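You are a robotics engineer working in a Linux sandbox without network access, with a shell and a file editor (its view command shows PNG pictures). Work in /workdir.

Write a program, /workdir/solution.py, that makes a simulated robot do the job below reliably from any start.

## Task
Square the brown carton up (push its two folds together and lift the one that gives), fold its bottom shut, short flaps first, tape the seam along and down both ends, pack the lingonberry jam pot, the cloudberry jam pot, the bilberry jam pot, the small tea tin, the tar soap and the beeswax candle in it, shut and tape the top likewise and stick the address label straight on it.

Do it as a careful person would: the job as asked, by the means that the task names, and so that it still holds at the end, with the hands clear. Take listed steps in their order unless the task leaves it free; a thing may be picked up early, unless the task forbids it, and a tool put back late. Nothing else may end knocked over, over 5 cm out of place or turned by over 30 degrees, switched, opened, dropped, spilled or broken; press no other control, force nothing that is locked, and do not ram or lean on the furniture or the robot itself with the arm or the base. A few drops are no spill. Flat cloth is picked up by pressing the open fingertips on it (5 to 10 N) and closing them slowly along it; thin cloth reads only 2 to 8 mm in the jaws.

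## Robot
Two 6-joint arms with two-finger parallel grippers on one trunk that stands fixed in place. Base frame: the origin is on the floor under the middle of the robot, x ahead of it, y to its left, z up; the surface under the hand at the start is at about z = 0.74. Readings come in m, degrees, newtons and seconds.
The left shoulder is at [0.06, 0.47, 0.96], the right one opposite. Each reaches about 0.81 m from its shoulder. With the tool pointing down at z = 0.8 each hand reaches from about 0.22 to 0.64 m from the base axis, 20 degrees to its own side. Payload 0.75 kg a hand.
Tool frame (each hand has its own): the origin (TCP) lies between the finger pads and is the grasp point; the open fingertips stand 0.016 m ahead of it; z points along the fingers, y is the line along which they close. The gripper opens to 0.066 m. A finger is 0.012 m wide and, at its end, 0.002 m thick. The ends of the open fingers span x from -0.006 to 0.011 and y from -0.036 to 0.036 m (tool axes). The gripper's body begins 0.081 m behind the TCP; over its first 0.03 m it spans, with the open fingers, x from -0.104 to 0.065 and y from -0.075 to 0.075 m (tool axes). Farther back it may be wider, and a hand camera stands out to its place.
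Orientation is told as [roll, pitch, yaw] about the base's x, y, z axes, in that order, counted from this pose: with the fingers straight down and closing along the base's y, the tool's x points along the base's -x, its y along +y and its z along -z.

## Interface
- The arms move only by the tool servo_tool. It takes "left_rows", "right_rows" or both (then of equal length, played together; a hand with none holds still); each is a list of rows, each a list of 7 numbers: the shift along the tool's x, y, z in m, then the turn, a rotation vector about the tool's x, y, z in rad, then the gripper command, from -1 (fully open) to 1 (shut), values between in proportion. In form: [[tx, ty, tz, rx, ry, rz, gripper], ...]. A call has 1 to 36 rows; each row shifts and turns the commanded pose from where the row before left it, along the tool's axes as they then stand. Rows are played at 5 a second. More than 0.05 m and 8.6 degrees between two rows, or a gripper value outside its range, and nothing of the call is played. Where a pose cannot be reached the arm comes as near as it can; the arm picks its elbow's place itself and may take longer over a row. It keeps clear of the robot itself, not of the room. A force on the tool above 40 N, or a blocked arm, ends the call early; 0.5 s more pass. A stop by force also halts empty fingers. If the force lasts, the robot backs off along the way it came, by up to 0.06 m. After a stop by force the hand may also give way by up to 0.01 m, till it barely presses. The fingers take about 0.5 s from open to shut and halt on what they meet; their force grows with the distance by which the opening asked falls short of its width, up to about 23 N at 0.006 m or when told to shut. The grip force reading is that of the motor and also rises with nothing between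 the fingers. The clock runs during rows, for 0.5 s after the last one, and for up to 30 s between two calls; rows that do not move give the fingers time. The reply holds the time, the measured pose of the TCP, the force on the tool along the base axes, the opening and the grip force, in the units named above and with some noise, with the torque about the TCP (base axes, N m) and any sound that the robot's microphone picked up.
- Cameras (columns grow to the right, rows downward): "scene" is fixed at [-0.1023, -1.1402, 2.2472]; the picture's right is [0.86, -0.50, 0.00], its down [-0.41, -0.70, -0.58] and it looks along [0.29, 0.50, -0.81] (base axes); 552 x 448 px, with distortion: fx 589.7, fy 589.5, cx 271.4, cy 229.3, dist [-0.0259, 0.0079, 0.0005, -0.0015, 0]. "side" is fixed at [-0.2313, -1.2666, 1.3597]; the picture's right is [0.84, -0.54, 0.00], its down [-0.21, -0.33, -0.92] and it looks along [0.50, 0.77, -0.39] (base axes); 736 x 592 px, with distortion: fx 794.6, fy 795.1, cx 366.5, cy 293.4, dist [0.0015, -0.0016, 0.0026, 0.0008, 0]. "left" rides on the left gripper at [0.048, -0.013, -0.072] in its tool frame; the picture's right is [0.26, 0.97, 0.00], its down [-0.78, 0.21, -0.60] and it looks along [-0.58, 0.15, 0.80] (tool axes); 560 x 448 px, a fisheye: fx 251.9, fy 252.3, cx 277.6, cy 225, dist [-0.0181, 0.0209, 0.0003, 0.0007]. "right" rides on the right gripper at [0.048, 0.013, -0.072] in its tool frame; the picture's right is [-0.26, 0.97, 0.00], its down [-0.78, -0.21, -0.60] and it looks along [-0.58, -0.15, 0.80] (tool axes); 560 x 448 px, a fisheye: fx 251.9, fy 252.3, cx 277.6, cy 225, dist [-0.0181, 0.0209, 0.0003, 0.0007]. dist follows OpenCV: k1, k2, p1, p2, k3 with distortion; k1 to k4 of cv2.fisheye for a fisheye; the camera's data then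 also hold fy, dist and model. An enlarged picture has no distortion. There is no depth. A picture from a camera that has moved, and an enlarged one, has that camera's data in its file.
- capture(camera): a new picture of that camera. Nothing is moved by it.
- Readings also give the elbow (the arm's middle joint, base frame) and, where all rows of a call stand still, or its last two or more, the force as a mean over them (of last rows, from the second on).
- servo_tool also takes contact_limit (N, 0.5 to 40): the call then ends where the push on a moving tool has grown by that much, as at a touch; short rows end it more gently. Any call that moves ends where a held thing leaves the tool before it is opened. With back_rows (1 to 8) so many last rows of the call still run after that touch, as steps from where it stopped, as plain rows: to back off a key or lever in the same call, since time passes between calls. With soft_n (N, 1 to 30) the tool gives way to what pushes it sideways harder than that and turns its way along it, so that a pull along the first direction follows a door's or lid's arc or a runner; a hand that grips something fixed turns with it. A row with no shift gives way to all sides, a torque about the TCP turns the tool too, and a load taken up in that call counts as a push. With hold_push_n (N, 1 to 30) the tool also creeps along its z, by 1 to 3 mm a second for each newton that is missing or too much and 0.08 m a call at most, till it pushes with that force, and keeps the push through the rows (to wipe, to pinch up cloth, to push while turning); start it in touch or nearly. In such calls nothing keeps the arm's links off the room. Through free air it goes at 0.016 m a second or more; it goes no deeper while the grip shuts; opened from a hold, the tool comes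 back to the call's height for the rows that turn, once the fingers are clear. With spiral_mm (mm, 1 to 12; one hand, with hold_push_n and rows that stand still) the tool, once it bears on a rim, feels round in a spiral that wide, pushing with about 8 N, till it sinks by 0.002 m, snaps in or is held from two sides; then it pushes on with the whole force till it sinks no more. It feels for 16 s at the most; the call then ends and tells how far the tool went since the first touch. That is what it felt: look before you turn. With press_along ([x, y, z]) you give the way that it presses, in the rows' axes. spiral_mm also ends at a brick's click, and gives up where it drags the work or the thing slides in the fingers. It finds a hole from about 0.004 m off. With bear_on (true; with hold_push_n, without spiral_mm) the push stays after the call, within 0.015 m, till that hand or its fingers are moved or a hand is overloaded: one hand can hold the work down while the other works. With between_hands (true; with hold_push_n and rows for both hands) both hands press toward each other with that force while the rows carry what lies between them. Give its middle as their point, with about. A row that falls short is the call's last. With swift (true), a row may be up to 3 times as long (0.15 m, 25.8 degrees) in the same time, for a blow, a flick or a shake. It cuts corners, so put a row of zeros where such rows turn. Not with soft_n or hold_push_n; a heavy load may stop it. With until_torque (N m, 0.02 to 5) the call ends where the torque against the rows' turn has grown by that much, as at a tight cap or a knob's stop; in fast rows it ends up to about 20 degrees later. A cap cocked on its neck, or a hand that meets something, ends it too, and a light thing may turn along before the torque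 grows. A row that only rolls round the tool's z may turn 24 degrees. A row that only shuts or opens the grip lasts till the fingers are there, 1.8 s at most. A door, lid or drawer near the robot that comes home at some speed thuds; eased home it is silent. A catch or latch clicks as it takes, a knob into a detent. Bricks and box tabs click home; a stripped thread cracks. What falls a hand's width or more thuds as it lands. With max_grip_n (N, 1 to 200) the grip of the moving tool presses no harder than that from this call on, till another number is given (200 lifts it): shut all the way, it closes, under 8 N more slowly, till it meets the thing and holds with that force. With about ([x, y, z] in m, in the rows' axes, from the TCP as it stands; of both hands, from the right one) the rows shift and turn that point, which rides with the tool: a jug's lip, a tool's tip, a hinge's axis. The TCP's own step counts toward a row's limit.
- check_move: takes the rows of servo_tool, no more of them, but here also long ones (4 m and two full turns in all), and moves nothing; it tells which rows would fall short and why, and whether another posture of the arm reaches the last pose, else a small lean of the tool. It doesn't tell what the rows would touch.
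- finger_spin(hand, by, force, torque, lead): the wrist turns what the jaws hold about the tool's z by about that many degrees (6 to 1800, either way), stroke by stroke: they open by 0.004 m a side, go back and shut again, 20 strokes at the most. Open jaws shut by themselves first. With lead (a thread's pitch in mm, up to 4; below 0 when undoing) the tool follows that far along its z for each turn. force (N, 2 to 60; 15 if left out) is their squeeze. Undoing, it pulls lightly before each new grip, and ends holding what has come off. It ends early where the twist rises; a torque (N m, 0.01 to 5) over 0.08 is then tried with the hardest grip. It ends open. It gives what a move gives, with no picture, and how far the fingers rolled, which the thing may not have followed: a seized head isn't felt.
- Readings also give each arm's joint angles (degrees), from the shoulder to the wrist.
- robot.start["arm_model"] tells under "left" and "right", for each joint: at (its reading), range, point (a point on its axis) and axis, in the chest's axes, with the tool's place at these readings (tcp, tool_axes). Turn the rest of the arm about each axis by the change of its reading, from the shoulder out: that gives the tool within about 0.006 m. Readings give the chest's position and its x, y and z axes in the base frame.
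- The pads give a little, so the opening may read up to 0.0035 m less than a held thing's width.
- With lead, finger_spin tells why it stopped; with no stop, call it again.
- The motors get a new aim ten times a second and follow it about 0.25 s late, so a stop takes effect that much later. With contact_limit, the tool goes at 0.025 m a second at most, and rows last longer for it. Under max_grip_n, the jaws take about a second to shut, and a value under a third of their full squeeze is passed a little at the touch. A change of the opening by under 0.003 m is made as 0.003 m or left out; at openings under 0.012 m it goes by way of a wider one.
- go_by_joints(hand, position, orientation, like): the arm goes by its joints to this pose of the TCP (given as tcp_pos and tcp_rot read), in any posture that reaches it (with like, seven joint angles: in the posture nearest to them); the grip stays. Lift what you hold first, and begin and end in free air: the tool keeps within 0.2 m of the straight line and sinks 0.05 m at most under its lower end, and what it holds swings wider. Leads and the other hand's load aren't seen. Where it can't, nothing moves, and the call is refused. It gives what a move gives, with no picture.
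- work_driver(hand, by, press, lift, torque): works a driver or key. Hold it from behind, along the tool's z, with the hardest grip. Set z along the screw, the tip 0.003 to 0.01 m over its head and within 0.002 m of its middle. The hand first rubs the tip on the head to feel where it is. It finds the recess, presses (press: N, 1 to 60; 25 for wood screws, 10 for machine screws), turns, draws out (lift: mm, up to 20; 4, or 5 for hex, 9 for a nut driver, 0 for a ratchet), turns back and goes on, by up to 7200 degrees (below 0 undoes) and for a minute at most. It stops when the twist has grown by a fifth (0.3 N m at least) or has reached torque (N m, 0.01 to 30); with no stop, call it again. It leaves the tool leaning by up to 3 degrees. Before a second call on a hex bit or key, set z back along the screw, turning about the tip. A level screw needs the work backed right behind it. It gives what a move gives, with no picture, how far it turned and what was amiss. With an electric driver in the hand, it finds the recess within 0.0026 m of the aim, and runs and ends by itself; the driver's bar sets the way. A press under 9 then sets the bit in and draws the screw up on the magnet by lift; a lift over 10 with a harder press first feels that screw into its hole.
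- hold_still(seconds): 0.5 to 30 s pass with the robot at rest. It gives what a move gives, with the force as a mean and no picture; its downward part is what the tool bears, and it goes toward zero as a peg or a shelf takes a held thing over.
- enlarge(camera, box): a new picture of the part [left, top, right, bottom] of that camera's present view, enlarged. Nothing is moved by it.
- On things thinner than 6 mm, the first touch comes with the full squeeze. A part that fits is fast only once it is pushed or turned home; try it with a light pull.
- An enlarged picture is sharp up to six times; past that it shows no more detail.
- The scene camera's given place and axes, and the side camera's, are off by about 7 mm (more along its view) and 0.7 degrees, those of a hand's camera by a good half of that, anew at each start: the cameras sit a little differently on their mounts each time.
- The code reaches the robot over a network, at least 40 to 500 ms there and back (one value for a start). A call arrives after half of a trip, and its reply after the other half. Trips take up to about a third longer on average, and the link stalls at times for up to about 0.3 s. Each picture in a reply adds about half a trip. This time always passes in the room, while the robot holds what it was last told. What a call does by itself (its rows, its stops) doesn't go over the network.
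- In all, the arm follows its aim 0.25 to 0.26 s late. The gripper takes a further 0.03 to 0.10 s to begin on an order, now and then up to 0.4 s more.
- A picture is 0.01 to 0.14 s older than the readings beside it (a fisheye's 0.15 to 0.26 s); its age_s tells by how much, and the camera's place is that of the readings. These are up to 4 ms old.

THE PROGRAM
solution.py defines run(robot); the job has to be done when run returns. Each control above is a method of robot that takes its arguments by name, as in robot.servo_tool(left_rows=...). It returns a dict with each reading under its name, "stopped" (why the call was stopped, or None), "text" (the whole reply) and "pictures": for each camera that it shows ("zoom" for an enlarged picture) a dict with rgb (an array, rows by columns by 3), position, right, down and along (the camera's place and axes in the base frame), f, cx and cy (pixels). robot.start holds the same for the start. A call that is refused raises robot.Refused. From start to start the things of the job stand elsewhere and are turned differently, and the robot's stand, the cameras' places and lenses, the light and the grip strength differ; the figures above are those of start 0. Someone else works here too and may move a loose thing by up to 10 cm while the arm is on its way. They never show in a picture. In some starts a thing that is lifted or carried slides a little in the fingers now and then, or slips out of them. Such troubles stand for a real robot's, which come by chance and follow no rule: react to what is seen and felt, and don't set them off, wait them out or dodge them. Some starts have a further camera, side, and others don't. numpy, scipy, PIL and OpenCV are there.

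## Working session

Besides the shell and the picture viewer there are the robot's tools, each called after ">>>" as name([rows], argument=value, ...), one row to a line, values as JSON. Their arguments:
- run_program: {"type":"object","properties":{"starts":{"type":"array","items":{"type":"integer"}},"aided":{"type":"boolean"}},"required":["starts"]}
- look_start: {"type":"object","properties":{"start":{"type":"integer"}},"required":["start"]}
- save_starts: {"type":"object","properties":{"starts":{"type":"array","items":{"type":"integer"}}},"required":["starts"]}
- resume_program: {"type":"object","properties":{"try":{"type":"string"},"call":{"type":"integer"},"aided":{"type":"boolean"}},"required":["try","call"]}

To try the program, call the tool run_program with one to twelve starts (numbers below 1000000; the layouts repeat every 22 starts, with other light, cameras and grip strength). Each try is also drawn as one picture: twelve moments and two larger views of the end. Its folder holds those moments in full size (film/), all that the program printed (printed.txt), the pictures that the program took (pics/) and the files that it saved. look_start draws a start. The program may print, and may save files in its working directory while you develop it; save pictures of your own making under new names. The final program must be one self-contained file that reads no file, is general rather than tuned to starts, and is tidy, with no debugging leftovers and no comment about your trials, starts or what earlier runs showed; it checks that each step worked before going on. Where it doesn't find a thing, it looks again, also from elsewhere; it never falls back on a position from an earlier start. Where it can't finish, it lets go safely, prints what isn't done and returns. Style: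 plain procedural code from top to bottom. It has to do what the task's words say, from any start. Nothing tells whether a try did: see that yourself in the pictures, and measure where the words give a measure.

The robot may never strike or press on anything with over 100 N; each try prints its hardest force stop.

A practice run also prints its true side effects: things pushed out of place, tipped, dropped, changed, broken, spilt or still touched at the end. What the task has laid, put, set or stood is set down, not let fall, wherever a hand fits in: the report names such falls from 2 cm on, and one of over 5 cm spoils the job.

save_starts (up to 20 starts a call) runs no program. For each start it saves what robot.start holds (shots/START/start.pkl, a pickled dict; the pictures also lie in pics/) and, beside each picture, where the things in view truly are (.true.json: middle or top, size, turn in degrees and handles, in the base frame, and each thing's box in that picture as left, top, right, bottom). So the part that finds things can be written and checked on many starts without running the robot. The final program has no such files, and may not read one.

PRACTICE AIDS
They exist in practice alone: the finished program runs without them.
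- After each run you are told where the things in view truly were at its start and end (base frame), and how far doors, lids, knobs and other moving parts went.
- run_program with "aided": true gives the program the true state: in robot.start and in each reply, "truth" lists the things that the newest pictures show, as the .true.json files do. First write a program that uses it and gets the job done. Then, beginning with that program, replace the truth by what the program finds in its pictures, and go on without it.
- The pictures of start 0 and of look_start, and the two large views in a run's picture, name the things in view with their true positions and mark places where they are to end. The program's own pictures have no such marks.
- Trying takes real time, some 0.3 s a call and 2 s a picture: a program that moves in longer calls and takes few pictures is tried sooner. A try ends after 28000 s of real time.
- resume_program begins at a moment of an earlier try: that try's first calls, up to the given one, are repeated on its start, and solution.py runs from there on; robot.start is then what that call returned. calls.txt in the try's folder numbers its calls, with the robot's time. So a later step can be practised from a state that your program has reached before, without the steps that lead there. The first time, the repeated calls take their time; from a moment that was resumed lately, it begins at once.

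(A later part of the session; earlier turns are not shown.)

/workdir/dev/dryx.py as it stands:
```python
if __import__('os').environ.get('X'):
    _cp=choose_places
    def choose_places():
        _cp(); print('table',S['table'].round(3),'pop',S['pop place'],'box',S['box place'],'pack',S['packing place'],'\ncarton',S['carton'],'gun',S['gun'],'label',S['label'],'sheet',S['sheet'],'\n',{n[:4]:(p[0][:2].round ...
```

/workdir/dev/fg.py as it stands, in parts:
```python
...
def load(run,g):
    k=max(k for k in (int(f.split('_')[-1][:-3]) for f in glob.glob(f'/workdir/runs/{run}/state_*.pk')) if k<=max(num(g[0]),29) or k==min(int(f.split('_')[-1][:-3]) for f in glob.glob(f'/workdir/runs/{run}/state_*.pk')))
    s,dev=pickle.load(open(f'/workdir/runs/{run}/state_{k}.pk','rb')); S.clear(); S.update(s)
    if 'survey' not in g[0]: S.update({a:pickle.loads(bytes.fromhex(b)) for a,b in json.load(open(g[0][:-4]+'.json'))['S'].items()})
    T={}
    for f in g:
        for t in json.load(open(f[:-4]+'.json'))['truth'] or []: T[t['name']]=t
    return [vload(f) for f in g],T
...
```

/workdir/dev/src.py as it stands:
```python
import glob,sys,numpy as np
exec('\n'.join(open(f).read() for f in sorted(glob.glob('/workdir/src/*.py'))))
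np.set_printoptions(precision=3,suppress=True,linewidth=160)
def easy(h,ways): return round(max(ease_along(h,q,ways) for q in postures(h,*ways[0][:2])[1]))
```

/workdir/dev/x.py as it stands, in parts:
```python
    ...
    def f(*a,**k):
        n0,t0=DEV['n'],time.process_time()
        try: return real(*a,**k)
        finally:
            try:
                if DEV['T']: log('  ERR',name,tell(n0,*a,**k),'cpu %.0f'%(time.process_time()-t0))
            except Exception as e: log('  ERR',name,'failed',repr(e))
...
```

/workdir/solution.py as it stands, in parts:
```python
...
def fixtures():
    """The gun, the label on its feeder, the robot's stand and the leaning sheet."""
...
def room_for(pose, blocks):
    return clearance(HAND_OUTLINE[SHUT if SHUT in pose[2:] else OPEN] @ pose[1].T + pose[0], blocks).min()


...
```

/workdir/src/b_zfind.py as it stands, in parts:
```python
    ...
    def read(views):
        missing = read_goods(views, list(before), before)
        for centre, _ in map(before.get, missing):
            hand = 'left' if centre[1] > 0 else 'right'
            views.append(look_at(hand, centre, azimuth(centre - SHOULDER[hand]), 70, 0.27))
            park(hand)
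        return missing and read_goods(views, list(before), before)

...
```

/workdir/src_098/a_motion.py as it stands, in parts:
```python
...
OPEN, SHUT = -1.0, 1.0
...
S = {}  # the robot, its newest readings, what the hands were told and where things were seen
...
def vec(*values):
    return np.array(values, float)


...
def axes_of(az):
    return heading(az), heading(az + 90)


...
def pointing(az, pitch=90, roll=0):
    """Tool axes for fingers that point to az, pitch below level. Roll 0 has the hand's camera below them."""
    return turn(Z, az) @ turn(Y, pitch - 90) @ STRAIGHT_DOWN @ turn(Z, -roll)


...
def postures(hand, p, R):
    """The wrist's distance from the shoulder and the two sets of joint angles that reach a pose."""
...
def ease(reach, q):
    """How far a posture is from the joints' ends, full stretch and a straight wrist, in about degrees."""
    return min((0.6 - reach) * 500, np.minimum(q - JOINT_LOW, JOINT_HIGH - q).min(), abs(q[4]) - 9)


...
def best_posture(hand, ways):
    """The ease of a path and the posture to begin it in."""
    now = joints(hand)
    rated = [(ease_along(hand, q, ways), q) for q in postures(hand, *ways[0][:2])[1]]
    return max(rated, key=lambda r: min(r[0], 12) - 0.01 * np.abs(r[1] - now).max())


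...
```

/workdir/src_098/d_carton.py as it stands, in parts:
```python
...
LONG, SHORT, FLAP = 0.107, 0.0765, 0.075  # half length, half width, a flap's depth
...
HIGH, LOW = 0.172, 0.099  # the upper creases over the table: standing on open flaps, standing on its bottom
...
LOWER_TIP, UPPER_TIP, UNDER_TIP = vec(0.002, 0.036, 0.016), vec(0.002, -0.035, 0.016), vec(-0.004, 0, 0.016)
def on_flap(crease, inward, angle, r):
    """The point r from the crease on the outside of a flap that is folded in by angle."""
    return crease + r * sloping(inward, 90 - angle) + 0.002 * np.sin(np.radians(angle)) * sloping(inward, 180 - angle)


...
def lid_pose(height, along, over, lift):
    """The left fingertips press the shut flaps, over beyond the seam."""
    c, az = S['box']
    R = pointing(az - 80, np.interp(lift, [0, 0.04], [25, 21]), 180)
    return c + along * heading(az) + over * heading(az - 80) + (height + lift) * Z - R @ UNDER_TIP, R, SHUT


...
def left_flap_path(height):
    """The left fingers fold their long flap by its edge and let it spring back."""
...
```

```bash
cd /workdir; sed -n 270,495p src/d_carton.py; cat src/f_flip.py src/z_run.py
```

```text
    before = (pinch[0] - 0.105 * ey + 0.006 * Z, pointing(az + 90, 15, 90), OPEN)
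    put = (c - SHORT * heading(box_az + 90) + (HIGH + 0.003) * Z, pointing(box_az))
    carry = [raised(pinch, 0.11), (put[0] + vec(0.05, -0.05, 0.1), pointing(az + 90, 90, 90)), raised(put, 0.04)]
    travel('right', raised(before, 0.08), before, pinch, *carry, put)
    go('right', before)
    trim('right')
    go('right', pinch, speed=0.08)
    go('right', (*raised(pinch, 0.012), SHUT), speed=0.02, rest=3)
    held = go('right', *carry, speed=0.1, rate=30)
    if held:
        trim('right', free=Z)
        go('right', raised(put, -0.004), speed=0.04)
    set_grip('right', -0.2)
    lift_off('right', 0.14)
    S['box'], S['crease'] = (c, box_az), HIGH


def stand_up():
    for _ in range(3):
        lift_tube(*S['box place'])
        try:
            return find_box(**ALL_OPEN)
        except GiveUp:
            del S['box']
            find_tube()
    raise GiveUp('the carton does not stand')


# ---------------------------------------------------------------- shutting the flaps

LOWER_TIP, UPPER_TIP, UNDER_TIP = vec(0.002, 0.036, 0.016), vec(0.002, -0.035, 0.016), vec(-0.004, 0, 0.016)


def on_flap(crease, inward, angle, r):
    """The point r from the crease on the outside of a flap that is folded in by angle."""
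    return crease + r * sloping(inward, 90 - angle) + 0.002 * np.sin(np.radians(angle)) * sloping(inward, 180 - angle)


def far_flap_pose(crease, inward, angle, lift):
    """The lower finger draws the far short flap toward the robot."""
    R = pointing(azimuth(-inward), np.interp(angle, [60, 105], [36, 64]), 90)
    point = on_flap(crease, inward, angle, np.interp(angle, [25, 55], [FLAP, 0.058]))
    return point - np.interp(angle, [15, 50], [0.018, 0]) * sloping(inward, 13) + lift * Z - R @ LOWER_TIP, R, OPEN


def near_flap_pose(crease, inward, angle, lift):
    """The lower finger's back lies on the near short flap's edge."""
    pitch = np.interp(angle, [45, 75, 100], [13, 30, 42])
    R = turn(inward, np.interp(angle, [30, 70], [0, 16])) @ pointing(azimuth(inward), pitch, 90)
    over = 0.032 * sloping(inward, 22 - pitch)
    return on_flap(crease, inward, angle, FLAP) + over + lift * Z - R @ LOWER_TIP, R, OPEN


def short_flaps_pose(height, along, up, pitch):
    """The lower finger's back keeps the near short flap down while the upper fingertip presses the far one."""
    c, az = S['box']
    e, f = axes_of(az)
    R = turn(e, 16) @ pointing(az, pitch, 90)
    return c + along * e + 0.005 * f + (height - 0.004 + up) * Z - R @ UPPER_TIP, R, OPEN


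def long_flap_pose(crease, inward, angle, lift, over, yaw=0):
    """The shut fingers lie on a long flap's edge and reach over it."""
    d, pitch = turn(Z, yaw) @ inward, np.interp(angle, [55, 90], [5, 26])
    R = pointing(azimuth(d), pitch, 180)
    over = over / (d @ inward) * sloping(d, 18 - pitch)
    return on_flap(crease, inward, angle, FLAP) + over + lift * Z - R @ UNDER_TIP, R, SHUT


def lid_pose(height, along, over, lift):
    """The left fingertips press the shut flaps, over beyond the seam."""
    c, az = S['box']
    R = pointing(az - 80, np.interp(lift, [0, 0.04], [25, 21]), 180)
    return c + along * heading(az) + over * heading(az - 80) + (height + lift) * Z - R @ UNDER_TIP, R, SHUT


def hold_lid(height, along, over):
    go('left', lid_pose(height, along, over, -0.008), speed=0.05, rest=0)
    press_down('left', 16, 0 * Z, rest=7, bear_on=True)


def move_hold(height, along, over):
    let_up('left')
    go('left', lid_pose(height, along, over, 0.04), lid_pose(height, along, over, 0.012))
    hold_lid(height, along, over)


def splay_flaps(names):
    """Bend flaps a little outward."""
    c, az = S['box']
    for name in names:
        k = FLAPS.index(name)
        out, half = heading(az + 90 * k - 90), (SHORT, LONG)[k % 2]
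        path = [tip_at(c + across * out + (S['crease'] + up) * Z, pointing(az + 90), SHUT) for across, up in (
            (0.4 * half, 0.14), (0.4 * half, 0.055), (half + 0.012, 0.055), (0.4 * half, 0.055))]
        if name == names[0]:
            travel('right', *path)
        go('right', path[1])
        trim('right')
        go('right', path[2], speed=0.05, rest=5)
        go('right', path[3], rest=0)
    go('right', path[0])


def short_crease(height, end):
    c, az = S['box']
    e, f = axes_of(az)
    return c + end * LONG * e + 0.012 * f + (height - 0.004) * Z, -end * e


def crease_short_flap(height, end):
    """Fold a short flap right in, so that it springs back only half way."""
    steps = [(0, 0.06), (0, 0.015)] + [(a, np.interp(a, [30, 60], [-0.013, -0.007])) for a in range(0, 101, 10)]
    steps += [(80, 0.005), (60, 0.02), (55, 0.12)]
    path = [(far_flap_pose if end > 0 else near_flap_pose)(*short_crease(height, end), *step) for step in steps]
    travel('right', *path)
    go('right', path[1])
    go('right', *path[2:-3], speed=0.04)
    go('right', *path[-3:], speed=0.08)


def left_flap_path(height):
    """The left fingers fold their long flap by its edge and let it spring back."""
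    c, az = S['box']
    e, f = axes_of(az)
    steps = [(0, 0.06), (0, 0.02)] + [(a, -0.009) for a in (2, 12, 22, 33, 45, 55, 65, 75, 83)] + [(72, 0.02), (58, 0.04), (45, 0.055)]
    return [long_flap_pose(c + SHORT * f + 0.078 * e + height * Z, -f, a, lift, np.interp(a, [2, 22, 33], [0.02, 0.027, 0.025]),
                           np.interp(a, [45, 90], [4, 10])) for a, lift in steps]


def press_left_flap(height):
    """The left fingertips press their flap flat, short of the seam."""
    c, az = S['box']
    e, f = axes_of(az)
    crease, R = c + SHORT * f + 0.072 * e + height * Z, pointing(az - 80, 32, 180)
    path = [(on_flap(crease, -f, a, 0.045) + lift * Z - R @ UNDER_TIP, R, SHUT)
            for a, lift in ((44, 0.07), (44, 0.022), (44, 0), (52, -0.003), (61, -0.005), (70, -0.007), (80, -0.009), (90, -0.012))]
    if np.linalg.norm(tool('left')[0] - path[0][0]) > 0.12:
        travel('left', raised(path[0], 0.03), *path, lid_pose(height, -0.065, 0.02, 0))
    go('left', *path[:2], speed=0.1)
    trim('left')
    go('left', *path[2:], speed=0.05)


def begin_left_flap(height):
    """The right hand holds both short flaps down till the left long flap leans over them.

    The left fingers press on that flap's edge all the while, which also keeps the box from sliding."""
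    f, long_path = heading(S['box'][1] + 90), left_flap_path(height)
    travel('left', (long_path[0][0] + 0.08 * f, *long_path[0][1:]), *long_path)
    path = [short_flaps_pose(height, *step) for step in (
        (0.036, 0.17, 30), (0.036, 0.12, 30), (0.052, 0.078, 32), (0.062, 0.05, 35), (0.064, 0.03, 42),
        (0.065, 0.012, 50), (0.062, -0.004, 56), (0.058, -0.016, 58))]
    away = [(path[-1][0] + up * Z - aside * f, *path[-1][1:]) for up, aside in ((0.07, 0.008), (0.15, 0.03), (0.22, 0.15))]
    travel('right', *path, *away)
    move(left=long_path[:2], right=path[1:2], speed=0.1)
    trim('left')
    trim('right')
    go('left', long_path[2], speed=0.04)
    go('right', *path[2:], speed=0.04)
    peek(height)
    go('left', *long_path[3:6], speed=0.03, rest=3)
    peek(height)
    go('right', away[0], speed=0.06, rest=0)
    go('right', *away[1:], rest=0)


def crease_left_flap(height):
    """Fold the left flap the rest of the way, so that it keeps the short flaps down by itself."""
    path = left_flap_path(height)
    go('left', *path[6:11], speed=0.05, rest=3)
    go('left', *path[11:], speed=0.08)


def fold_long_flaps(height):
    """Press the left flap flat, fold the right one, and hand both over to the left fingertips."""
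    press_left_flap(height)
    peek(height)
    c, az = S['box']
    e, f = axes_of(az)
    steps = [(0, 0.06), (0, 0.015)] + [(a, -0.007) for a in range(0, 81, 10)] + [(88, -0.002)]
    path = [long_flap_pose(c - SHORT * f + 0.012 * e + height * Z, f, a, lift, 0.025) for a, lift in steps]
    travel('right', (path[0][0] - 0.04 * f, *path[0][1:]), *path)
    go('right', *path[:2])
    trim('right')
    go('right', *path[2:], speed=0.04)
    press_down('right', 7, 0 * Z, rest=6)
    peek(height)
    go('left', *[lid_pose(height, *step) for step in ((0.072, -0.035, 0.045), (-0.065, -0.04, 0.045), (-0.065, 0.02, 0.035), (-0.065, 0.02, 0.015))])
    hold_lid(height, -0.065, 0.02)
    let_up('right')
    shift('right', 0.06 * Z - 0.1 * f)


def short_flaps_caught():
    return S['flaps']['left'] > 21 and S['flaps']['far'] > 66


def catch_short_flaps(height):
    """Fold the short flaps and get the left long flap over them."""
    bring_box(*S['box place'])
    for name, end in 2 * (('far', 1), ('near', -1)):
        if S['flaps'][name] < 40:
            crease_short_flap(height, end)
            find_box(['right'], **{name: 55})
    begin_left_flap(height)
    find_box(['right'], 0.04, far=85, near=85, left=35)
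    if short_flaps_caught():
        crease_left_flap(height)
        find_box(['right'], 0.04, left=45)


def shut_flaps():
    """Fold the short flaps, then the long ones. The left hand is left holding them down."""
    for _ in range(4):
        if not short_flaps_caught():
            catch_short_flaps(S['crease'])
        if short_flaps_caught():
            fold_long_flaps(S['crease'])
            find_box(['right'], 0.04, **ALL_SHUT)
            if S['flaps']['right'] > 75:
                return
        let_up('left', 0.1)
        shift('left', 0.04 * Z + 0.08 * heading(S['box'][1] + 90))
        find_box(far=55, near=55, left=0, right=0)
    raise GiveUp('the flaps could not be shut')
# ---------------------------------------------------------------- turning the box over

def roll_box():
    """Squeeze the long walls between the fingertips of both hands and roll them by half a turn."""
    c, az = S['box']
    az, aside = np.clip(az, -8, 6), np.clip(c[1] - S['gun'][0][1] - 0.42, -0.03, 0.08)
    f = heading(az + 90)
    squeeze, level, up = (-0.002, -0.022), 0 * Z, 0.1 * Z - aside * f
    down, rolls = up - 0.147 * Z, {}

    def pose(hand, out, shifted, angle, roll=None):
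        side = 1 if hand == 'left' else -1
        R = turn(f, angle) @ pointing(az - 90 * side, 6 * np.cos(np.radians(angle)), 180 + rolls.get(hand, roll))
        point = c + 0.117 * Z + shifted + side * (SHORT + 0.002 + out) * f
        return point - R @ vec(0.002, 0, 0.016), R, SHUT if hand == 'left' else OPEN

    def whole_path(hand, roll=None):
        steps = [(0.05, 0.1 * Z, 0), (0.02, level, 0), *[(0, up, a) for a in (0, 90, 180, 205, 180)], (0, down, 180), (0.06, down, 180)]
        return [pose(hand, *step, roll) for step in steps]

    def both(steps, trimmed=True, **options):
        done = move(*[[pose(h, outs[i], *rest) for outs, *rest in steps] for i, h in enumerate(HANDS)], **options)
        for hand in HANDS if done and trimmed else ():
            trim(hand, free=f if min(steps[-1][0]) < 0 else None, gain=0.8)
        return done

    for hand in HANDS:
        rolls[hand] = max((0, -5, 5, -10, 10, -15), key=lambda roll: min(best_posture(hand, whole_path(hand, roll))[0], 6) - 0.05 * abs(roll))
        travel(hand, *whole_path(hand))
    log('rolls', rolls)
    both([((0.02, 0.03), 0.03 * Z, 0), ((0.015, 0.02), level, 0)])
    both([((0.015, -0.008), level, 0)], trimmed=False, speed=0.03)
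    both([(squeeze, level, 0)], speed=0.03)
    done = both([(squeeze, 0.1 * Z, 0)], speed=0.06) and both([(squeeze, up, 0)], speed=0.06)
    for angles in ((15, 30, 45), (60, 75, 90), (105, 120, 135), (150, 165, 180), (195, 205, 190, 180)):
        done = done and both([(squeeze, up, a) for a in angles], rate=30)
        peek(0.15)
    done = done and both([(squeeze, down + 0.03 * Z, 180)], speed=0.06)
    done = done and both([(squeeze, down, 180)], trimmed=False, speed=0.04)
    for hand in HANDS:
        S['bias'][hand] = S['bias'][hand] * 0.5
    for out in (0.025 * f, 0.035 * f + 0.03 * Z, 0.02 * f + 0.14 * Z):
        move(*[[(S['aim'][h][0] + side * (out @ f) * f + out[2] * Z, S['aim'][h][1])] for h, side in zip(HANDS, (1, -1))],
             speed=0.08, rest=0)
    S['box'] = (c - aside * f, az)


def turn_over():
    for _ in range(3):
        roll_box()
        park('left')
        if not shows_tape(HIGH):
            S['crease'] = LOW
            return find_box(**ALL_OPEN)
        find_box()
    raise GiveUp('the box does not turn over')


def slide_box(c, az):
    """Pinch the open box's right wall from above and slide the box to a place."""
    def pinch(centre, box_az):
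        return centre - SHORT * heading(box_az + 90) + (S['crease'] + 0.003) * Z, pointing(box_az), OPEN

    first, last = pinch(*S['box']), pinch(c, az)
    travel('right', raised(first, 0.13), first, last)
    go('right', raised(first, 0.1))
    trim('right')
    if not go('right', first, speed=0.06):
        return lift_off('right', 0.08)
    set_grip('right', SHUT)
    go('right', last[:2], speed=0.06, rate=20)
    trim('right', free=Z, gain=0.6)
    go('right', last[:2])
    set_grip('right', -0.2)
    lift_off('right', 0.13)
    S['box'] = (c, az)


def bring_box(c, az):
    """Slide the open box till it is seen at a place."""
    for slack in (1, 1.4, 1.8, 2.5):
        if np.linalg.norm(S['box'][0] - c) < 0.015 * slack and abs(S['box'][1] - az) < 4 * slack:
            return
        park('left')
        slide_box(c, az)
        find_box()
    raise GiveUp('the box could not be slid into place')
# ---------------------------------------------------------------- the job

def let_go():
    """Take the hands off the work, put the gun back and park them."""
    for hand in HANDS:
        if tool(hand)[0][2] < 1:
            if not (hand == 'right' and S.get('gun in hand')):
                set_grip(hand, OPEN)
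            lift_off(hand, 0.12)
    if S.get('gun in hand') and holding_gun():
        go('right', roller_pose(-0.05, -0.2, 0.07, 10))
        put_gun_back()
    for hand in HANDS:
        park(hand)


def shut_top():
    S['box place'] = S['top place']
    park('left')
    splay_flaps(['left', 'right'])  # so that the short ones pass between them
    find_box()
    shut_flaps()


def run(robot):
    begin(robot)
    steps = [('finding the things', survey), ('making room', clear_work_area), ('squaring the carton up', square_up),
             ('standing it up', stand_up), ('folding its bottom shut', shut_flaps), ('taping its bottom', tape_seam),
             ('turning it over', turn_over), ('packing it', pack), ('folding its top shut', shut_top),
             ('taping its top', tape_seam), ('labelling it', stick_label)]
    try:
        while steps:
            steps[0][1]()
            del steps[0]
        print('The box is packed, taped and labelled.')
    except (GiveUp, robot.Refused) as trouble:
        print(f'Stopped: {trouble}. Not done: ' + ', '.join(name for name, _ in steps) + '.')
    try:
        let_go()
    except (GiveUp, robot.Refused) as trouble:
        print(f'The hands could not be parked: {trouble}.')
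```

```bash
cd /workdir; cat dev/off.py; ls runs/099_start70/*.pk | head -20; cat /tmp/t13.out; cat dev/dry.py | head -80
```

```text
# offline harness: real perception code on saved pictures
exec(open('/workdir/dev/src.py').read()); sys.path.insert(0,'/workdir/dev'); from mont import mont
import json,pickle,os,time
def fresh(): S.clear(); S.update(offsets={h:np.zeros(15) for h in HANDS},doubt=first_doubt(),heard='',tone=dict.fromkeys(HANDS,TABLE_TONE))
def vload(f):
    global call
    p=json.load(open(f[:-4]+'.json')); p['rgb']=cv2.imread(f)[...,::-1].copy(); h='left' if f.endswith('left.png') else 'right'; S['now']=p['now']
    call=lambda *a,**k:{'pictures':{h:p}}
    v=look(h); v['file']=f; return v
def num(f): return int(os.path.basename(f).split('_')[0][1:])
def truth_near(f,span=6):
    T={}
    for g in sorted(glob.glob(os.path.dirname(f)+'/p[0-9]*.json'),key=num):
        if ('survey' in f and 'survey' in g) or ('survey' not in f and num(f)<=num(g)<=num(f)+span):
            for t in json.load(open(g))['truth'] or []: T.setdefault(t['name'].replace('brown carton ',''),t)
    return T
def draw(v,states,k=2):
    im=cv2.resize(v['rgb'][...,::-1],None,fx=k,fy=k,interpolation=cv2.INTER_CUBIC); fr=cv2.resize(v['free'],None,fx=k,fy=k); im[fr<.5]=im[fr<.5]*0.6
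    for n,s in states.items():
        m=match(v,n,s,1.5)
        for (u,w),g,r in zip(m['uv'],m['weight'],m['rim']): cv2.circle(im,(int((u+.5)*k),int((w+.5)*k)),2 if r else 1,(255,255,0) if g>.4 else (255,0,255),-1)
    return im
def pics(run,stage,h='[lr]*t'): return sorted(glob.glob(f'/workdir/runs/{run}/p*_{stage}_{h}.png'),key=num)
def log(*a): print(*a)
def true_states(T):
    o={}
    for n,t in T.items():
        k={'red tape gun':'gun','address label':'label','brown carton':'carton'}.get(n,n)
        if k in GOODS or k in('gun','label','carton'): o[k]=vec(*t['centre'][:2],t['yaw']+90*(k=='label'))
    return o
def report(T):
    out=[]
    for k,s in true_states(T).items():
        p=S['goods'].get(k) if k in GOODS else S.get(k)
        out.append(k[:4]+(' MISSING' if p is None else ' %+.0f,%+.0f'%tuple((p[0][:2]-s[:2])*1000)+('' if k in GOODS and k!=SOAP else ',%+.1f'%wrap(p[1]-s[2],180 if k==SOAP else 360))))
    return ' | '.join(out)
runs/099_start70/state_143.pk
runs/099_start70/state_232.pk
runs/099_start70/state_246.pk
runs/099_start70/state_29.pk
runs/099_start70/state_295.pk
runs/099_start70/state_390.pk
runs/099_start70/state_419.pk
runs/099_start70/state_589.pk
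# dry run of solution.py with an ideal robot (no physics): catches code errors and joint limits
import sys,os,numpy as np,tempfile,pickle,time
sys.path.insert(0,'/workdir/dev'); import geo
src=open('/workdir/solution.py').read(); os.chdir(tempfile.mkdtemp())
for start in sys.argv[1:] or ['11']:
    G={}; exec(src,G); S=G['S']; out=[]; near={}
    class Robot:
        class Refused(Exception): pass
        def __init__(s):
            s.start=pickle.load(open(f'/workdir/shots/{start}/start.pkl','rb')); T=geo.truth(start)
            if 'brown carton' not in T:
                t=T['brown carton inside']; T['brown carton']=dict(name='brown carton',yaw=t['yaw'],centre=np.array(t['top'])+0.042*G['heading'](t['yaw']+90))
            g=__import__('json').load(open('/workdir/dev/guns.json'))[str(int(start)%22)]; T['red tape gun']=dict(name='red tape gun',centre=[*g[:2],0.77],yaw=g[2])
            s.start['truth']=list(T.values()); s.poses=[]
        def reply(s): return dict(S['now'],text='t:',stopped=None,pictures={},truth=None)
        def put(s,r,h,p,R,q):
            r[h+'_tcp_pos']=p; r[h+'_tcp_rot']=G['Rotation'].from_matrix(R@G['STRAIGHT_DOWN']).as_euler('xyz',degrees=True); r[h+'_joint angles']=np.insert(q*G['JOINT_SIGN'][h],2,0)
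        def servo_tool(s,left_rows=None,right_rows=None,**k):
            r=s.reply()
            for h,rows in (('left',left_rows),('right',right_rows)):
                if rows:
                    p,R=G['read_tool'](h); q=G['joints'](h)
                    for w in rows:
                        assert np.linalg.norm(w[:3])<=0.0501 and np.degrees(np.linalg.norm(w[3:6]))<=8.61 and abs(w[6])<=1
                        p=p+R@w[:3]; R=R@G['spin'](w[3:6]); q=min((q+G['wrap'](o-q) for o in G['postures'](h,p,R)[1]),key=lambda o:np.abs(o-q).sum())
                        if 'goods' in S and S['goods']:
                            names=[n for n in S['goods'] if n!=G['DEV'].get('good')]
                            for n,b in [(n,[G['good_block'](n)]) for n in names]+[('fix',G['fixtures']()[2:])]+([] if G['DEV']['stage']=='tape_seam' else [('gun',G['fixtures']()[:2])]):
                                d=G['room_for']((p,R,1.0 if w[6]>0 else -1.0),b)
                                if d<(0.008 if G['DEV'].get('good') else 0.02 if n in('fix','gun') else 0.03):
                                    key=(n[:5],h[0],[f.name for f in __import__('traceback').extract_stack() if f.name not in('go','shift','set_grip','move','call','servo_tool','feel','touch_down','lift_off')][-1]); near[key]=min(near.get(key,1),d)
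                    s.put(r,h,p,R,q); r['t']=r['t']+0.2*len(rows)/(2 if left_rows and right_rows else 1); r[h+'_finger_gap']=0.047 if w[6]>0 else 0.066
            r['t']+=0.8
            return r
        def go_by_joints(s,hand,position,orientation,like):
            r=s.reply(); r[hand+'_tcp_pos']=position; r[hand+'_tcp_rot']=orientation; r[hand+'_joint angles']=like; r['t']+=2.5; return r
        def __getattr__(s,n): return lambda **k: s.reply()
    G['START']=int(start)
    exec('''
OFFS={0:(0,-.035),1:(0,0),2:(-.05,.03),3:(0,0),4:(-.02,.08),5:(-.045,-.04),6:(.0,.13),7:(-.045,-.09),8:(0,0),9:(.03,.1),10:(.03,-.07),11:(0,.15),12:(.05,.15),13:(0,-.1),14:(.01,.1),15:(.02,-.1),16:(.04,.04),17:(-.02,.07),18:(.05,.15),19:(-.01,.02),20:(-.02,.02),21:(-.01,-.03)}
def snap(*a,**k): pass
def look(h): return {}
def read_survey(views):
    T=DEV['T']; S['toppled']=set(); S['wall angle']=2
    S['goods']={n:(flat(T[n]),T[n]['yaw']) for n in GOODS}
    S['gun']=(flat(T['red tape gun']),T['red tape gun']['yaw']); S['label']=(flat(T['address label']),T['address label']['yaw']+90)
    S['carton']=(flat(T['brown carton']),T['brown carton']['yaw']); dx,dy=OFFS[START%22]
    S['sheet']=(vec(0.7+dx,-0.36+dy,TABLE),0.)
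    S['table']=vec(0.25+dx,-1.0+dy)
    import os
    if os.path.exists(f'/workdir/dev/scene_{START%22}.pk'): S.update(pickle.load(open(f'/workdir/dev/scene_{START%22}.pk','rb')))
    if os.environ.get('JIT'):
        rng=np.random.default_rng([int(os.environ['JIT']),START]); j=lambda p,s=.004:(p[0]+rng.normal(0,s,3)*(1,1,0),p[1]+rng.normal(0,1))
        S['goods']={n:j(p) for n,p in S['goods'].items()}; S.update({k:j(S[k]) for k in('gun','label','carton','sheet')})
    DEV['T']={}
    return []
def locate(views,name,place,radius,swing,rest=()): return vec(*place[0][:2],place[1],*rest),(0 if name=='label' and SHUT in S['grip'].values() and any(f.name=='label_on_feeder' for f in traceback.extract_stack()) else 1)
def find_tube():
    O,az=S['carton']; look_at('right',O+0.05*heading(az)+0.04*Z,az+125,45,0.28)
def read_box(views,radius): return vec(*S['box'][0][:2],S['box'][1],90,*(S['flaps'][k] for k in FLAPS)),1
_pu=pick_up
def pick_up(h,n,p): DEV['good']=n; return _pu(h,n,p)
_pc=place_carton
def place_carton(): DEV['good']=None; _pc()
_sf=shut_flaps
def shut_flaps(): DEV['good']=None; _sf()
_bp=best_push
def best_push(*a):
    r=_bp(*a); log("PUSH",r and (r[1][:2].round(2),round(r[2]))); return r
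def peek_roller(): pass
def peek_label(*a): pass
def holding_gun(): return True
def shows_tape(height):
    look_at('right', S['box'][0] + height / 2 * Z, S['box'][1] + 45, 60, 0.34); return not any(f.name=='turn_over' for f in traceback.extract_stack())
_gap=gap
def gap(h): return 0 if DEV['stage']=='stick_label' else _gap(h)
def ripped():
    names=[f.name for f in traceback.extract_stack()]; S['heard']='snap'
    if 'press_on_wall' in names: return abs(roller_place()[0])<LONG+0.004
    return 1
```

```bash
cd /workdir; sed -n 80,140p dev/dry.py; ls dev/scene_*.pk | wc -l; cat > dev/t14.py <<'EOF'
exec(open('/workdir/dev/off.py').read())
def flap_poses():
    return left_flap_path(LOW)
for n in range(22):
    st=pickle.load(open(f'/workdir/dev/scene_{n}.pk','rb'))
    S.update(st)
    if n==0: print(st.keys())
EOF
python3 dev/t14.py; python3 -c "
import pickle
s=pickle.load(open('/workdir/runs/099_start70/state_589.pk','rb')); print(s.keys()); print({k:s[k] for k in ('table','label','gun','sheet','top place','box place','packing place','box') if k in s})"
```

```text
    return 1
_sg=shift_good
def shift_good(n,*a):
    b=S['goods'][n][0]; _sg(n,*a); log('MOVE',n[:5],b[:2].round(2),S['goods'][n][0][:2].round(2))
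''',G)
    if os.path.exists('/workdir/dev/dryx.py'): exec(open('/workdir/dev/dryx.py').read(),G)
    G['log']=lambda *a: out.append(' '.join(map(str,a)))
    t0=time.time(); G['run'](Robot())
    keep=[l.strip() for l in out if os.environ.get('V') or any(w in l for w in('LOW EASE','GAVE','Trace','MOVE','PUSH','==== end','label plan'))]
    keep+=['NEAR %s %s %s %.0f'%(*k,1000*d) for k,d in near.items() if os.environ.get('V') or d<(-0.008 if k[0]=='gun' else 0.003 if k[2] in('pick_up','shift_good','back_off','pack_good','lift_good') else 0.012)]
    if not os.environ.get('V'):
        low={}
        for l in keep:
            if 'LOW' in l: w=l.replace('(travel)','').split(); k=w[3][0]+' '+w[4].split(':')[0]; low[k]=min(low.get(k,0),int(w[2]))
        keep=['M%d P%d'%(sum('MOVE' in l for l in keep),sum('PUSH' in l for l in keep))]+[l for l in keep if not any(w in l for w in('LOW','MOVE','PUSH'))]+['E %s %d'%kv for kv in low.items() if kv[1]<-1]
    print(start,'cpu %.0f'%(time.time()-t0),('\n' if os.environ.get('V') else ' | ').join(keep))
    if os.environ.get('P'):
        import cv2
        im=np.full((330,640,3),255,np.uint8); px=lambda p:(int(230-p[1]*400),int(330-(p[0]-0.1)*400))
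        g=np.array([(x,y,0.75) for x in np.arange(0.1,0.9,0.0025) for y in np.arange(-1.0,0.55,0.0025)])
        for p in G['table_spots'](0): cv2.circle(im,px(p),1,(200,200,200),-1)
        for blocks,col in ((G['work_area']() if 'box' not in S else [],(220,255,220)),(G['fixtures'](),(120,120,120)),(G['obstacles']()[-1:],(60,140,200))):
            if len(blocks):
                for p in g[G['clearance'](g,blocks)<0]: im[px(p)[::-1][0]%330,px(p)[0]%640]=col
        for n,(c,a) in S['goods'].items(): cv2.circle(im,px(c),10,(0,0,255),1); cv2.putText(im,n[:2],(px(c)[0]-8,px(c)[1]+4),0,0.4,(0,0,0))
        cv2.putText(im,start,(5,15),0,0.5,(0,0,0)); cv2.imwrite(f'/workdir/v/d{start}.png',im)
22
dict_keys(['goods', 'gun', 'label', 'sheet', 'carton', 'table'])Traceback (most recent call last):
  File "<string>", line 3, in <module>
    s=pickle.load(open('/workdir/runs/099_start70/state_589.pk','rb')); print(s.keys()); print({k:s[k] for k in ('table','label','gun','sheet','top place','box place','packing place','box') if k in s})
                                                                              ^^^^^^
AttributeError: 'tuple' object has no attribute 'keys'
```

```bash
cd /workdir; cat > dev/t14.py <<'EOF'
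exec(open('/workdir/dev/off.py').read())
def poses(h):
    c, az = S['box']; e, f = axes_of(az)
    out=list(left_flap_path(h))
    crease, R = c + SHORT * f + 0.072 * e + h * Z, pointing(az - 80, 32, 180)
    out+= [(on_flap(crease, -f, a, 0.045) + lift * Z - R @ UNDER_TIP, R, SHUT) for a, lift in ((44, 0.07), (44, 0.022), (44, 0), (52, -0.003), (61, -0.005), (70, -0.007), (80, -0.009), (90, -0.012))]
    out+=[(out[0][0]+0.08*f,*out[0][1:])]
    out+=[lid_pose(h,*s) for s in ((0.072, -0.035, 0.045), (-0.065, -0.04, 0.045),(-0.04,-0.052,-0.008))]
    return out
for n in range(22):
    st=pickle.load(open(f'/workdir/dev/scene_{n}.pk','rb'))
    S.update(st); choose_places(); c,az=S['top place']
    row=[]
    for dx,dy,da in ((0.013,0,0),(0,0,0),(-0.015,0,0),(-0.03,0,0),(0,-0.03,0),(0,0,5)):
        S['box']=(c+vec(dx,dy,0),az+da); P=poses(LOW)
        r=[room_for(p,fixtures()) for p in P]
        row.append('%4.0f(%2d) e%3.0f'%(1000*min(r),np.argmin(r),best_posture('left',P[:14])[0] if 0 else min(max(ease(rr,q) for q in qs) for rr,qs in (postures('left',*p[:2]) for p in P))))
    print(n,'edge %.3f'%S['table'][0],'top',c[:2].round(3),'label',S['label'][0][:2].round(2),round(S['label'][1]),*row)
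EOF
python3 dev/t14.py; cat /tmp/t13.out
```

```text
0 edge 0.263 top [ 0.362 -0.104] label [ 0.6  -0.05] -4   26(10) e  8   31( 9) e 10   41( 7) e 12   33(25) e 14   30(10) e  5   36( 8) e 13
1 edge 0.263 top [ 0.362 -0.104] label [ 0.6  -0.02] 0   26(10) e  8   34( 9) e 10   45( 7) e 12   33(25) e 14   36( 9) e  5   39( 8) e 13
2 edge 0.213 top [ 0.33  -0.115] label [ 0.51 -0.02] 1    3( 5) e 11   16( 4) e 13   18(25) e 14    5(25) e 16   14( 3) e  8   19(25) e 15
3 edge 0.258 top [ 0.362 -0.104] label [ 0.6  -0.02] 0   26(10) e  8   35( 9) e 10   46( 7) e 12   33(25) e 14   36( 8) e  5   40( 8) e 13
4 edge 0.213 top [ 0.362 -0.104] label [0.54 0.03] -20   -1( 5) e  8   11( 5) e 10   25( 5) e 12   28(10) e 14    8( 3) e  5   21( 6) e 13
5 edge 0.213 top [ 0.34  -0.115] label [ 0.54 -0.02] 20   19( 6) e 10   26(10) e 11   26(25) e 13   13(25) e 15   26(10) e  6   26(10) e 14
6 edge 0.312 top [ 0.388 -0.091] label [0.6  0.14] -12   29( 1) e  6   42( 1) e  8   52(24) e 11   52(24) e 13   51( 1) e  3   48(21) e 11
7 edge 0.258 top [ 0.362 -0.104] label [ 0.58 -0.07] -18   26(10) e  8   26(10) e 10   31( 9) e 12   33(25) e 14   26(10) e  5   28(10) e 13
8 edge 0.263 top [ 0.362 -0.104] label [ 0.6  -0.02] 0   26(10) e  8   34( 9) e 10   45( 7) e 12   33(25) e 14   35( 9) e  5   38( 8) e 13
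9 edge 0.263 top [ 0.362 -0.104] label [0.64 0.07] 11   54(24) e  8   52(24) e 10   48(25) e 12   33(25) e 14   52(24) e  5   49(25) e 13
10 edge 0.213 top [ 0.36  -0.105] label [ 0.61 -0.11] 6   49( 9) e  8   52(24) e 10   46(25) e 12   31(25) e 14   42( 7) e  5   47(25) e 13
11 edge 0.263 top [ 0.362 -0.104] label [0.63 0.16] -3   54(24) e  8   52(24) e 10   48(25) e 12   33(25) e 14   52(24) e  5   49(25) e 13
12 edge 0.307 top [ 0.382 -0.094] label [0.65 0.13] 0   69( 4) e  7   62(24) e  9   52(24) e 11   52(24) e 13   62(24) e  3   52(24) e 12
13 edge 0.258 top [ 0.362 -0.104] label [ 0.6  -0.12] 0   48(10) e  8   52(24) e 10   48(25) e 12   33(25) e 14   36( 9) e  5   49(25) e 13
14 edge 0.263 top [ 0.362 -0.104] label [0.62 0.11] -10   54(24) e  8   52(24) e 10   48(25) e 12   33(25) e 14   52(24) e  5   49(25) e 13
15 edge 0.263 top [ 0.362 -0.104] label [ 0.65 -0.12] -12   54(24) e  8   52(24) e 10   48(25) e 12   33(25) e 14   52(24) e  5   49(25) e 13
16 edge 0.312 top [ 0.388 -0.091] label [0.62 0.04] 9   31(21) e  6   39(10) e  8   45( 7) e 11   52(24) e 13   42( 8) e  3   40( 7) e 11
17 edge 0.213 top [ 0.362 -0.104] label [0.57 0.06] 14   20( 3) e  8   31(21) e 10   31(21) e 12   33(25) e 14   34( 1) e  5   31(21) e 13
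18 edge 0.307 top [ 0.382 -0.094] label [0.65 0.13] 0   69( 4) e  7   62(24) e  9   52(24) e 11   52(24) e 13   62(24) e  3   52(24) e 12
19 edge 0.213 top [ 0.362 -0.104] label [ 0.57 -0.02] -5   26(10) e  8   26(10) e 10   26(10) e 12   33(25) e 14   26(10) e  5   26(10) e 13
20 edge 0.213 top [ 0.362 -0.104] label [ 0.56 -0.02] 17   12( 6) e  8   24( 6) e 10   26(10) e 12   26(10) e 14   21( 4) e  5   26(10) e 13
21 edge 0.263 top [ 0.362 -0.104] label [ 0.59 -0.03] 2   26(10) e  8   26(10) e 10   34( 9) e 12   33(25) e 14   26(10) e  5   27(10) e 13
48
095_start47 496 miss [] bad {} toppled {'lingonberry jam pot'} ['lingonberry jam pot']
095_start48 85 miss [] bad {} toppled {'lingonberry jam pot'} ['lingonberry jam pot']
099_start66 59 miss [] bad {} toppled {'cloudberry jam pot'} ['cloudberry jam pot']
099_start74 443 miss [] bad {'clou': 15} toppled {'cloudberry jam pot'} 
099_start74 506 miss [] bad {'clou': 14} toppled {'cloudberry jam pot'} 
```

```bash
cd /workdir; grep -n -i "toppl\|clou" runs/099_start74/printed.txt | cut -c1-200 | head -30; cat dev/fg.py; sed -n 1,200p src/b_zfind.py
```

```text
# sets of look_round pictures after the survey, with the state before them
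exec(open('/workdir/dev/off.py').read())
def sets(run):
    fs=sorted(glob.glob(f'/workdir/runs/{run}/p[0-9]*t.png'),key=num); out=[]
    for i in range(len(fs)-12):
        g=fs[i:i+13]
        if [f.endswith('left.png') for f in g]==[True]*5+[False]*8 and num(g[-1])-num(g[0])<45 and len({f.split('_',1)[1].rsplit('_',1)[0] for f in map(os.path.basename,g)})==1: out.append(g)
    return out
def load(run,g):
    k=max(k for k in (int(f.split('_')[-1][:-3]) for f in glob.glob(f'/workdir/runs/{run}/state_*.pk')) if k<=max(num(g[0]),29) or k==min(int(f.split('_')[-1][:-3]) for f in glob.glob(f'/workdir/runs/{run}/state_*.pk')))
    s,dev=pickle.load(open(f'/workdir/runs/{run}/state_{k}.pk','rb')); S.clear(); S.update(s)
    if 'survey' not in g[0]: S.update({a:pickle.loads(bytes.fromhex(b)) for a,b in json.load(open(g[0][:-4]+'.json'))['S'].items()})
    T={}
    for f in g:
        for t in json.load(open(f[:-4]+'.json'))['truth'] or []: T[t['name']]=t
    return [vload(f) for f in g],T
RUNS=sorted(os.path.basename(d) for p in ('092','093','094','095','099','1??') for d in glob.glob(f'/workdir/runs/{p}_start*'))
# ---------------------------------------------------------------- finding things

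SURVEY = {  # x, y, azimuth and pitch of the hands for a first look round
    'left': ((0.34, 0.28, 0, 90), (0.42, 0.18, 0, 72), (0.3, 0.04, 0, 90), (0.44, 0.2, -90, 55), (0.4, 0.0, -70, 60)),
    'right': ((0.34, -0.8, 0, 90), (0.42, -0.62, 0, 72), (0.34, -0.5, 0, 90), (0.42, -0.45, -90, 65), (0.45, -0.38, 0, 55),
              (0.42, -0.27, 0, 72), (0.3, -0.17, 0, 90), (0.42, -0.25, 80, 55))}
LANDMARKS = {  # a height on the thing, its colour there and the azimuths to try
    'flat': (0.005, 'card', range(-150, 30, 5)), 'gun': (0.05, 'orange', range(-180, 180, 6)),
    'label': (0.075, 'white', range(-90, 90, 6)), 'sheet': (0.005, 'white', range(-20, 21, 4)),
    'tar soap': (0.026, 'card', range(-90, 90, 12)), 'beeswax candle': (0.05, 'yellow', [0])}
TABLE_SIZE = vec(0.7, 1.3)
FLAPS = ('right', 'far', 'left', 'near')
ALL_OPEN, ALL_SHUT = dict.fromkeys(FLAPS, 0), dict.fromkeys(FLAPS, 90)


def grid(*axes):
    return np.stack(np.meshgrid(*axes, indexing='ij'), axis=-1).reshape(-1, len(axes)).astype(float)


def around(centre, radius, step):
    return vec(centre[0], centre[1], TABLE) + grid(*2 * [np.arange(-radius, radius + 1e-6, step)], [0])


def place_of(state):
    return vec(state[0], state[1], TABLE), float(state[2])


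def spot(views, name, spots):
    """The best rating for a landmark among spots on the table, and its state."""
    height, colour, azimuths = LANDMARKS[name]
    near = sum(pixels(cv2.dilate(in_sight(view, colour), np.ones((13, 13))), project(view, spots + height * Z)) for view in views)
    if near.max() < 0.8:
        return 0, None
    return best_state(views, name, spots[near >= 0.8], azimuths)


def take_bearings(views):
    """Find the landmarks picture by picture, then let those seen more than once tell the arms' offsets."""
    spots, guesses, paired = grid(np.arange(0.22, 0.86, 0.008), np.arange(-1, 0.5, 0.008), [TABLE]), {}, []
    for name in ('flat', 'gun', 'label', 'beeswax candle'):
        sightings = []
        for view in views:
            rating, state = spot([view], name, spots)
            if rating > 0.45:
                state, support = fit([view], {name: state})[name]
                sightings += [(rating * support, state, match(view, name, state, 1.5))] if support > 0.6 else []
        if sightings:
            guesses[name] = best = max(sightings, key=lambda s: s[0])[1]
            paired += [m for _, state, m in sightings if np.linalg.norm(state[:2] - best[:2]) < 0.07 and abs(state[2] - best[2]) < 20]
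    found = fit(views, guesses, paired=paired, learn=True) if guesses else {}
    return {name: state for name, (state, support) in found.items() if support > 0.5}


def find_table(views):
    """The table's near right corner: where a top of its size covers the most of its colour."""
    xs, ys = np.arange(0.1, 1.1, 0.005), np.arange(-1.25, 0.65, 0.005)
    spots = grid(xs, ys, [TABLE])
    seen = sum(pixels(view['free'], project(view, spots)) for view in views)
    red = sum(pixels(in_sight(view, 'table'), project(view, spots)) for view in views)
    sums = cv2.integral((np.minimum(red / (seen + 0.2), 0.6) - 0.3 * np.minimum(seen, 1)).reshape(len(xs), -1))
    i, j = np.round(TABLE_SIZE / 0.005).astype(int)
    covered = sums[i:, j:] - sums[:-i, j:] - sums[i:, :-j] + sums[:-i, :-j]
    if covered.max() < 0.03 * i * j:
        raise GiveUp('the table is not to be seen')
    return vec(xs[0], ys[0]) + 0.005 * (np.array(np.unravel_index(covered.argmax(), covered.shape)) - 0.5)


def table_spots(margin):
    return grid(*[np.arange(low + margin, low + size - margin, 0.005) for low, size in zip(S['table'], TABLE_SIZE)], [TABLE])


def side_colours(views, place):
    """How much of a can's side is seen in each good's colour."""
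    shares, seen = np.zeros(len(GOODS)), 1
    for view in views:
        way = view['eye'] - vec(place[0], place[1], TABLE)
        heights = [h for h in np.arange(0.006, 0.05, 0.004) if (0.065 - h) * np.linalg.norm(way[:2]) > 0.006 * way[2]]
        if heights:
            side = np.concatenate([arc(vec(place[0], place[1], TABLE + h), 0.021, azimuth(way) - 60, azimuth(way) + 60, 7) for h in heights])
            uv = project(view, side)
            shares += [pixels(view[colour], uv) @ pixels(view['free'], uv) for _, _, colour in GOODS.values()]
            seen += (pixels(view['free'], uv) * (1 - pixels(view['white'], uv))).sum()
    return dict(zip(GOODS, shares / seen))


def lid_share(views, place):
    """How much of a can's top is bright and unlike the table, as all lids are."""
    top, lid, seen = arc(place + (TABLE + 0.062) * Z, 0.012, 0, 315, 8), 0.5, 0.5
    for view in views:
        uv = project(view, top)
        lid += pixels(view['free'], uv) @ (1 - np.max([pixels(view[colour], uv) for colour in ('table', 'red', 'dark')], axis=0))
        seen += pixels(view['free'], uv).sum()
    return lid / seen


def spot_cans(views, names, spots, before):
    """Where the round goods of these names stand among spots, as far as they are seen. Most stand where they stood."""
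    places, peaks = spots * (1, 1, 0), []
    rating = search(views, 'cloudberry jam pot', np.median(places, axis=0), places)
    while rating.max() > 0.2 and len(peaks) < 10:
        peaks.append((places[rating.argmax()], rating.max() * min(1, 1.3 * lid_share(views, places[rating.argmax()]))))
        rating[np.linalg.norm(places - peaks[-1][0], axis=1) < 0.045] = 0
    scores = np.zeros((len(names), len(peaks)))
    for j, (place, good) in enumerate(peaks):
        colours = side_colours(views, place)
        stayed = [name for name, (centre, _) in before.items() if np.linalg.norm((centre - place)[:2]) < 0.015]
        scores[:, j] = [good * (0.25 + colours[name] + 0.2 * (name in stayed)) for name in names]
    return {names[i]: peaks[j][0] for i, j in zip(*linear_sum_assignment(-scores)) if scores[i, j] > 0.11}


def right_way_round(views, state):
    """The flat carton's state, or its half turn: the slits between the flaps lie 0.15 m from the first fold."""
    def brightness(s):
        (c, az), lows = place_of(s), []
        points = c + 0.009 * Z + grid(np.arange(0.037, 0.056, 0.002), [-0.1, -0.085, -0.07, 0.07, 0.085, 0.1]) @ axes_of(az)
        for view in views:
            uv = project(view, points).reshape(-1, 6, 2)
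            lows += list(pixels(view['tint'], uv)[..., 2].min(axis=0)[pixels(view['free'], uv).min(axis=0) > 0.9])
        return np.mean(lows) if lows else 4.4

    return min(state, state + vec(*0.15 * heading(state[2])[:2], 180), key=brightness)


def shading(view, name, state):
    """How well the carton's faces cover the picture's card: their outsides are lit, the walls' insides dark."""
    faces, painted = [face for _, face in shape(name, state, view['eye'])], np.zeros(view['free'].shape, np.uint8)
    for k in np.argsort([-np.linalg.norm(face.mean(axis=0) - view['eye']) for face in faces]):
        corners, share = faces[k], np.linspace(0, 0.8, 5)[:, None, None]
        outline = project(view, corners + share * (np.roll(corners, -1, axis=0) - corners)).transpose(1, 0, 2).reshape(-1, 2)
        outside = np.cross(corners[1] - corners[0], corners[3] - corners[0]) @ (view['eye'] - corners[0]) > 0
        cv2.fillPoly(painted, [outline.round().astype(np.int32)], 1 if outside else 2 if k % 3 == 1 else 3)
    card, dark = view['carton'] / 255, view['dark'] / 255
    likes = (2 * card - 1, 2 * np.maximum(card, dark) - 1, dark)
    return sum((like * view['free'])[painted == k + 1].sum() for k, like in enumerate(likes))


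def evidence(views, name, state):
    """How much the pictures speak for a state. Creases and faces that are seen edge on tell nothing."""
    total = 0
    for view in views:
        m = match(view, name, state, 2)
        total += (m['weight'] - 0.42) @ (np.clip(m['breadth'] / 10 - 0.4, 0, 1) * (m['rim'] | m['loose']))
        total += shading(view, name, state) / 150 if name in ('carton', 'box') else 0
    return total


def locate(views, name, place, radius, swing, rest=()):
    """Search for a thing round a place and fit it from several starts. Gives its state and how well the pictures bear that out."""
    step = min(0.01, radius / 6)
    rating, state = best_state(views, name, around(place[0], radius, step), place[1] + np.arange(-swing, swing + 1, 5), rest)
    starts = [best_state(views, name, around(state, 3 * step, step), [state[2] + turned], rest)[1] for turned in (-12, -6, 6, 12) if swing]
    fits = [(*found, evidence(views, name, found[0])) for found in (fit(views, {name: start})[name] for start in [state, *starts])]
    state, support, _ = max(fits, key=lambda f: f[2])
    return fit(views, {name: state}, (2, 1.5))[name][0], min(support, 2 * rating)


def spot_lying(views, name, centre, upright):
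    """Look for a can on its side, in ever wider circles. Gives its state if that suits the pictures better than upright."""
    spots = table_spots(0.01)
    spots = spots[clearance(spots, obstacles(but=name)) > 0.012]
    for radius, every in ((0.05, 1), (0.13, 3), (0.3, 7)):
        near = spots[np.linalg.norm(spots - centre, axis=1) < radius][::every]
        rating, state = best_state(views, 'lying ' + name, near, range(0, 180, 12)) if len(near) else (0, None)
        if rating > 0.35:
            state, support = fit(views, {'lying ' + name: state})['lying ' + name]
            log('   toppled?', name, radius, rating, state, support)
            if support > max(upright, 0.6):
                return state
    return None


def read_goods(views, names, before):
    """Note where these goods are. Those that stood somewhere before may have fallen over. Tells which are not seen."""
    S['goods'], S['toppled'], states, spots = {}, set(), {}, table_spots(0.005)
    spots = spots[clearance(spots, obstacles()) > 0.012]
    rating, state = spot(views, SOAP, spots) if SOAP in names else (0, None)
    if rating > 0.3:
        states[SOAP], spots = state, spots[np.linalg.norm(spots[:, :2] - state[:2], axis=1) > 0.04]
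    states.update(spot_cans(views, [name for name in names if name != SOAP], spots, before))
    found = fit(views, states) if states else {}
    log('   supports', {name[:6]: round(float(v[1]), 2) for name, v in found.items()})
    S['goods'] = {name: place_of(state) for name, (state, support) in found.items() if support > 0.5}
    for name in before:
        upright = found[name][1] if name in found else 0
        state = spot_lying(views, name, S['goods'].get(name, before[name])[0], upright) if name in CANS and upright < 0.75 else None
        if state is not None:
            S['goods'][name] = place_of(state)
            S['toppled'].add(name)
    return [name for name in names if name not in S['goods']]


def read_survey(views):
    """Note what the pictures show of all things. Tells which are missing."""
    learn_casts(views)
    states = take_bearings(views)
    rating, sheet = spot(views, 'sheet', grid(np.arange(0.5, 0.9, 0.008), np.arange(-0.8, 0.1, 0.008), [TABLE]))
    states.update({'sheet': sheet} if rating > 0.3 else {})
    missing = [name for name in ('flat', 'gun', 'label', 'sheet') if name not in states]
    if missing:
        return missing
```

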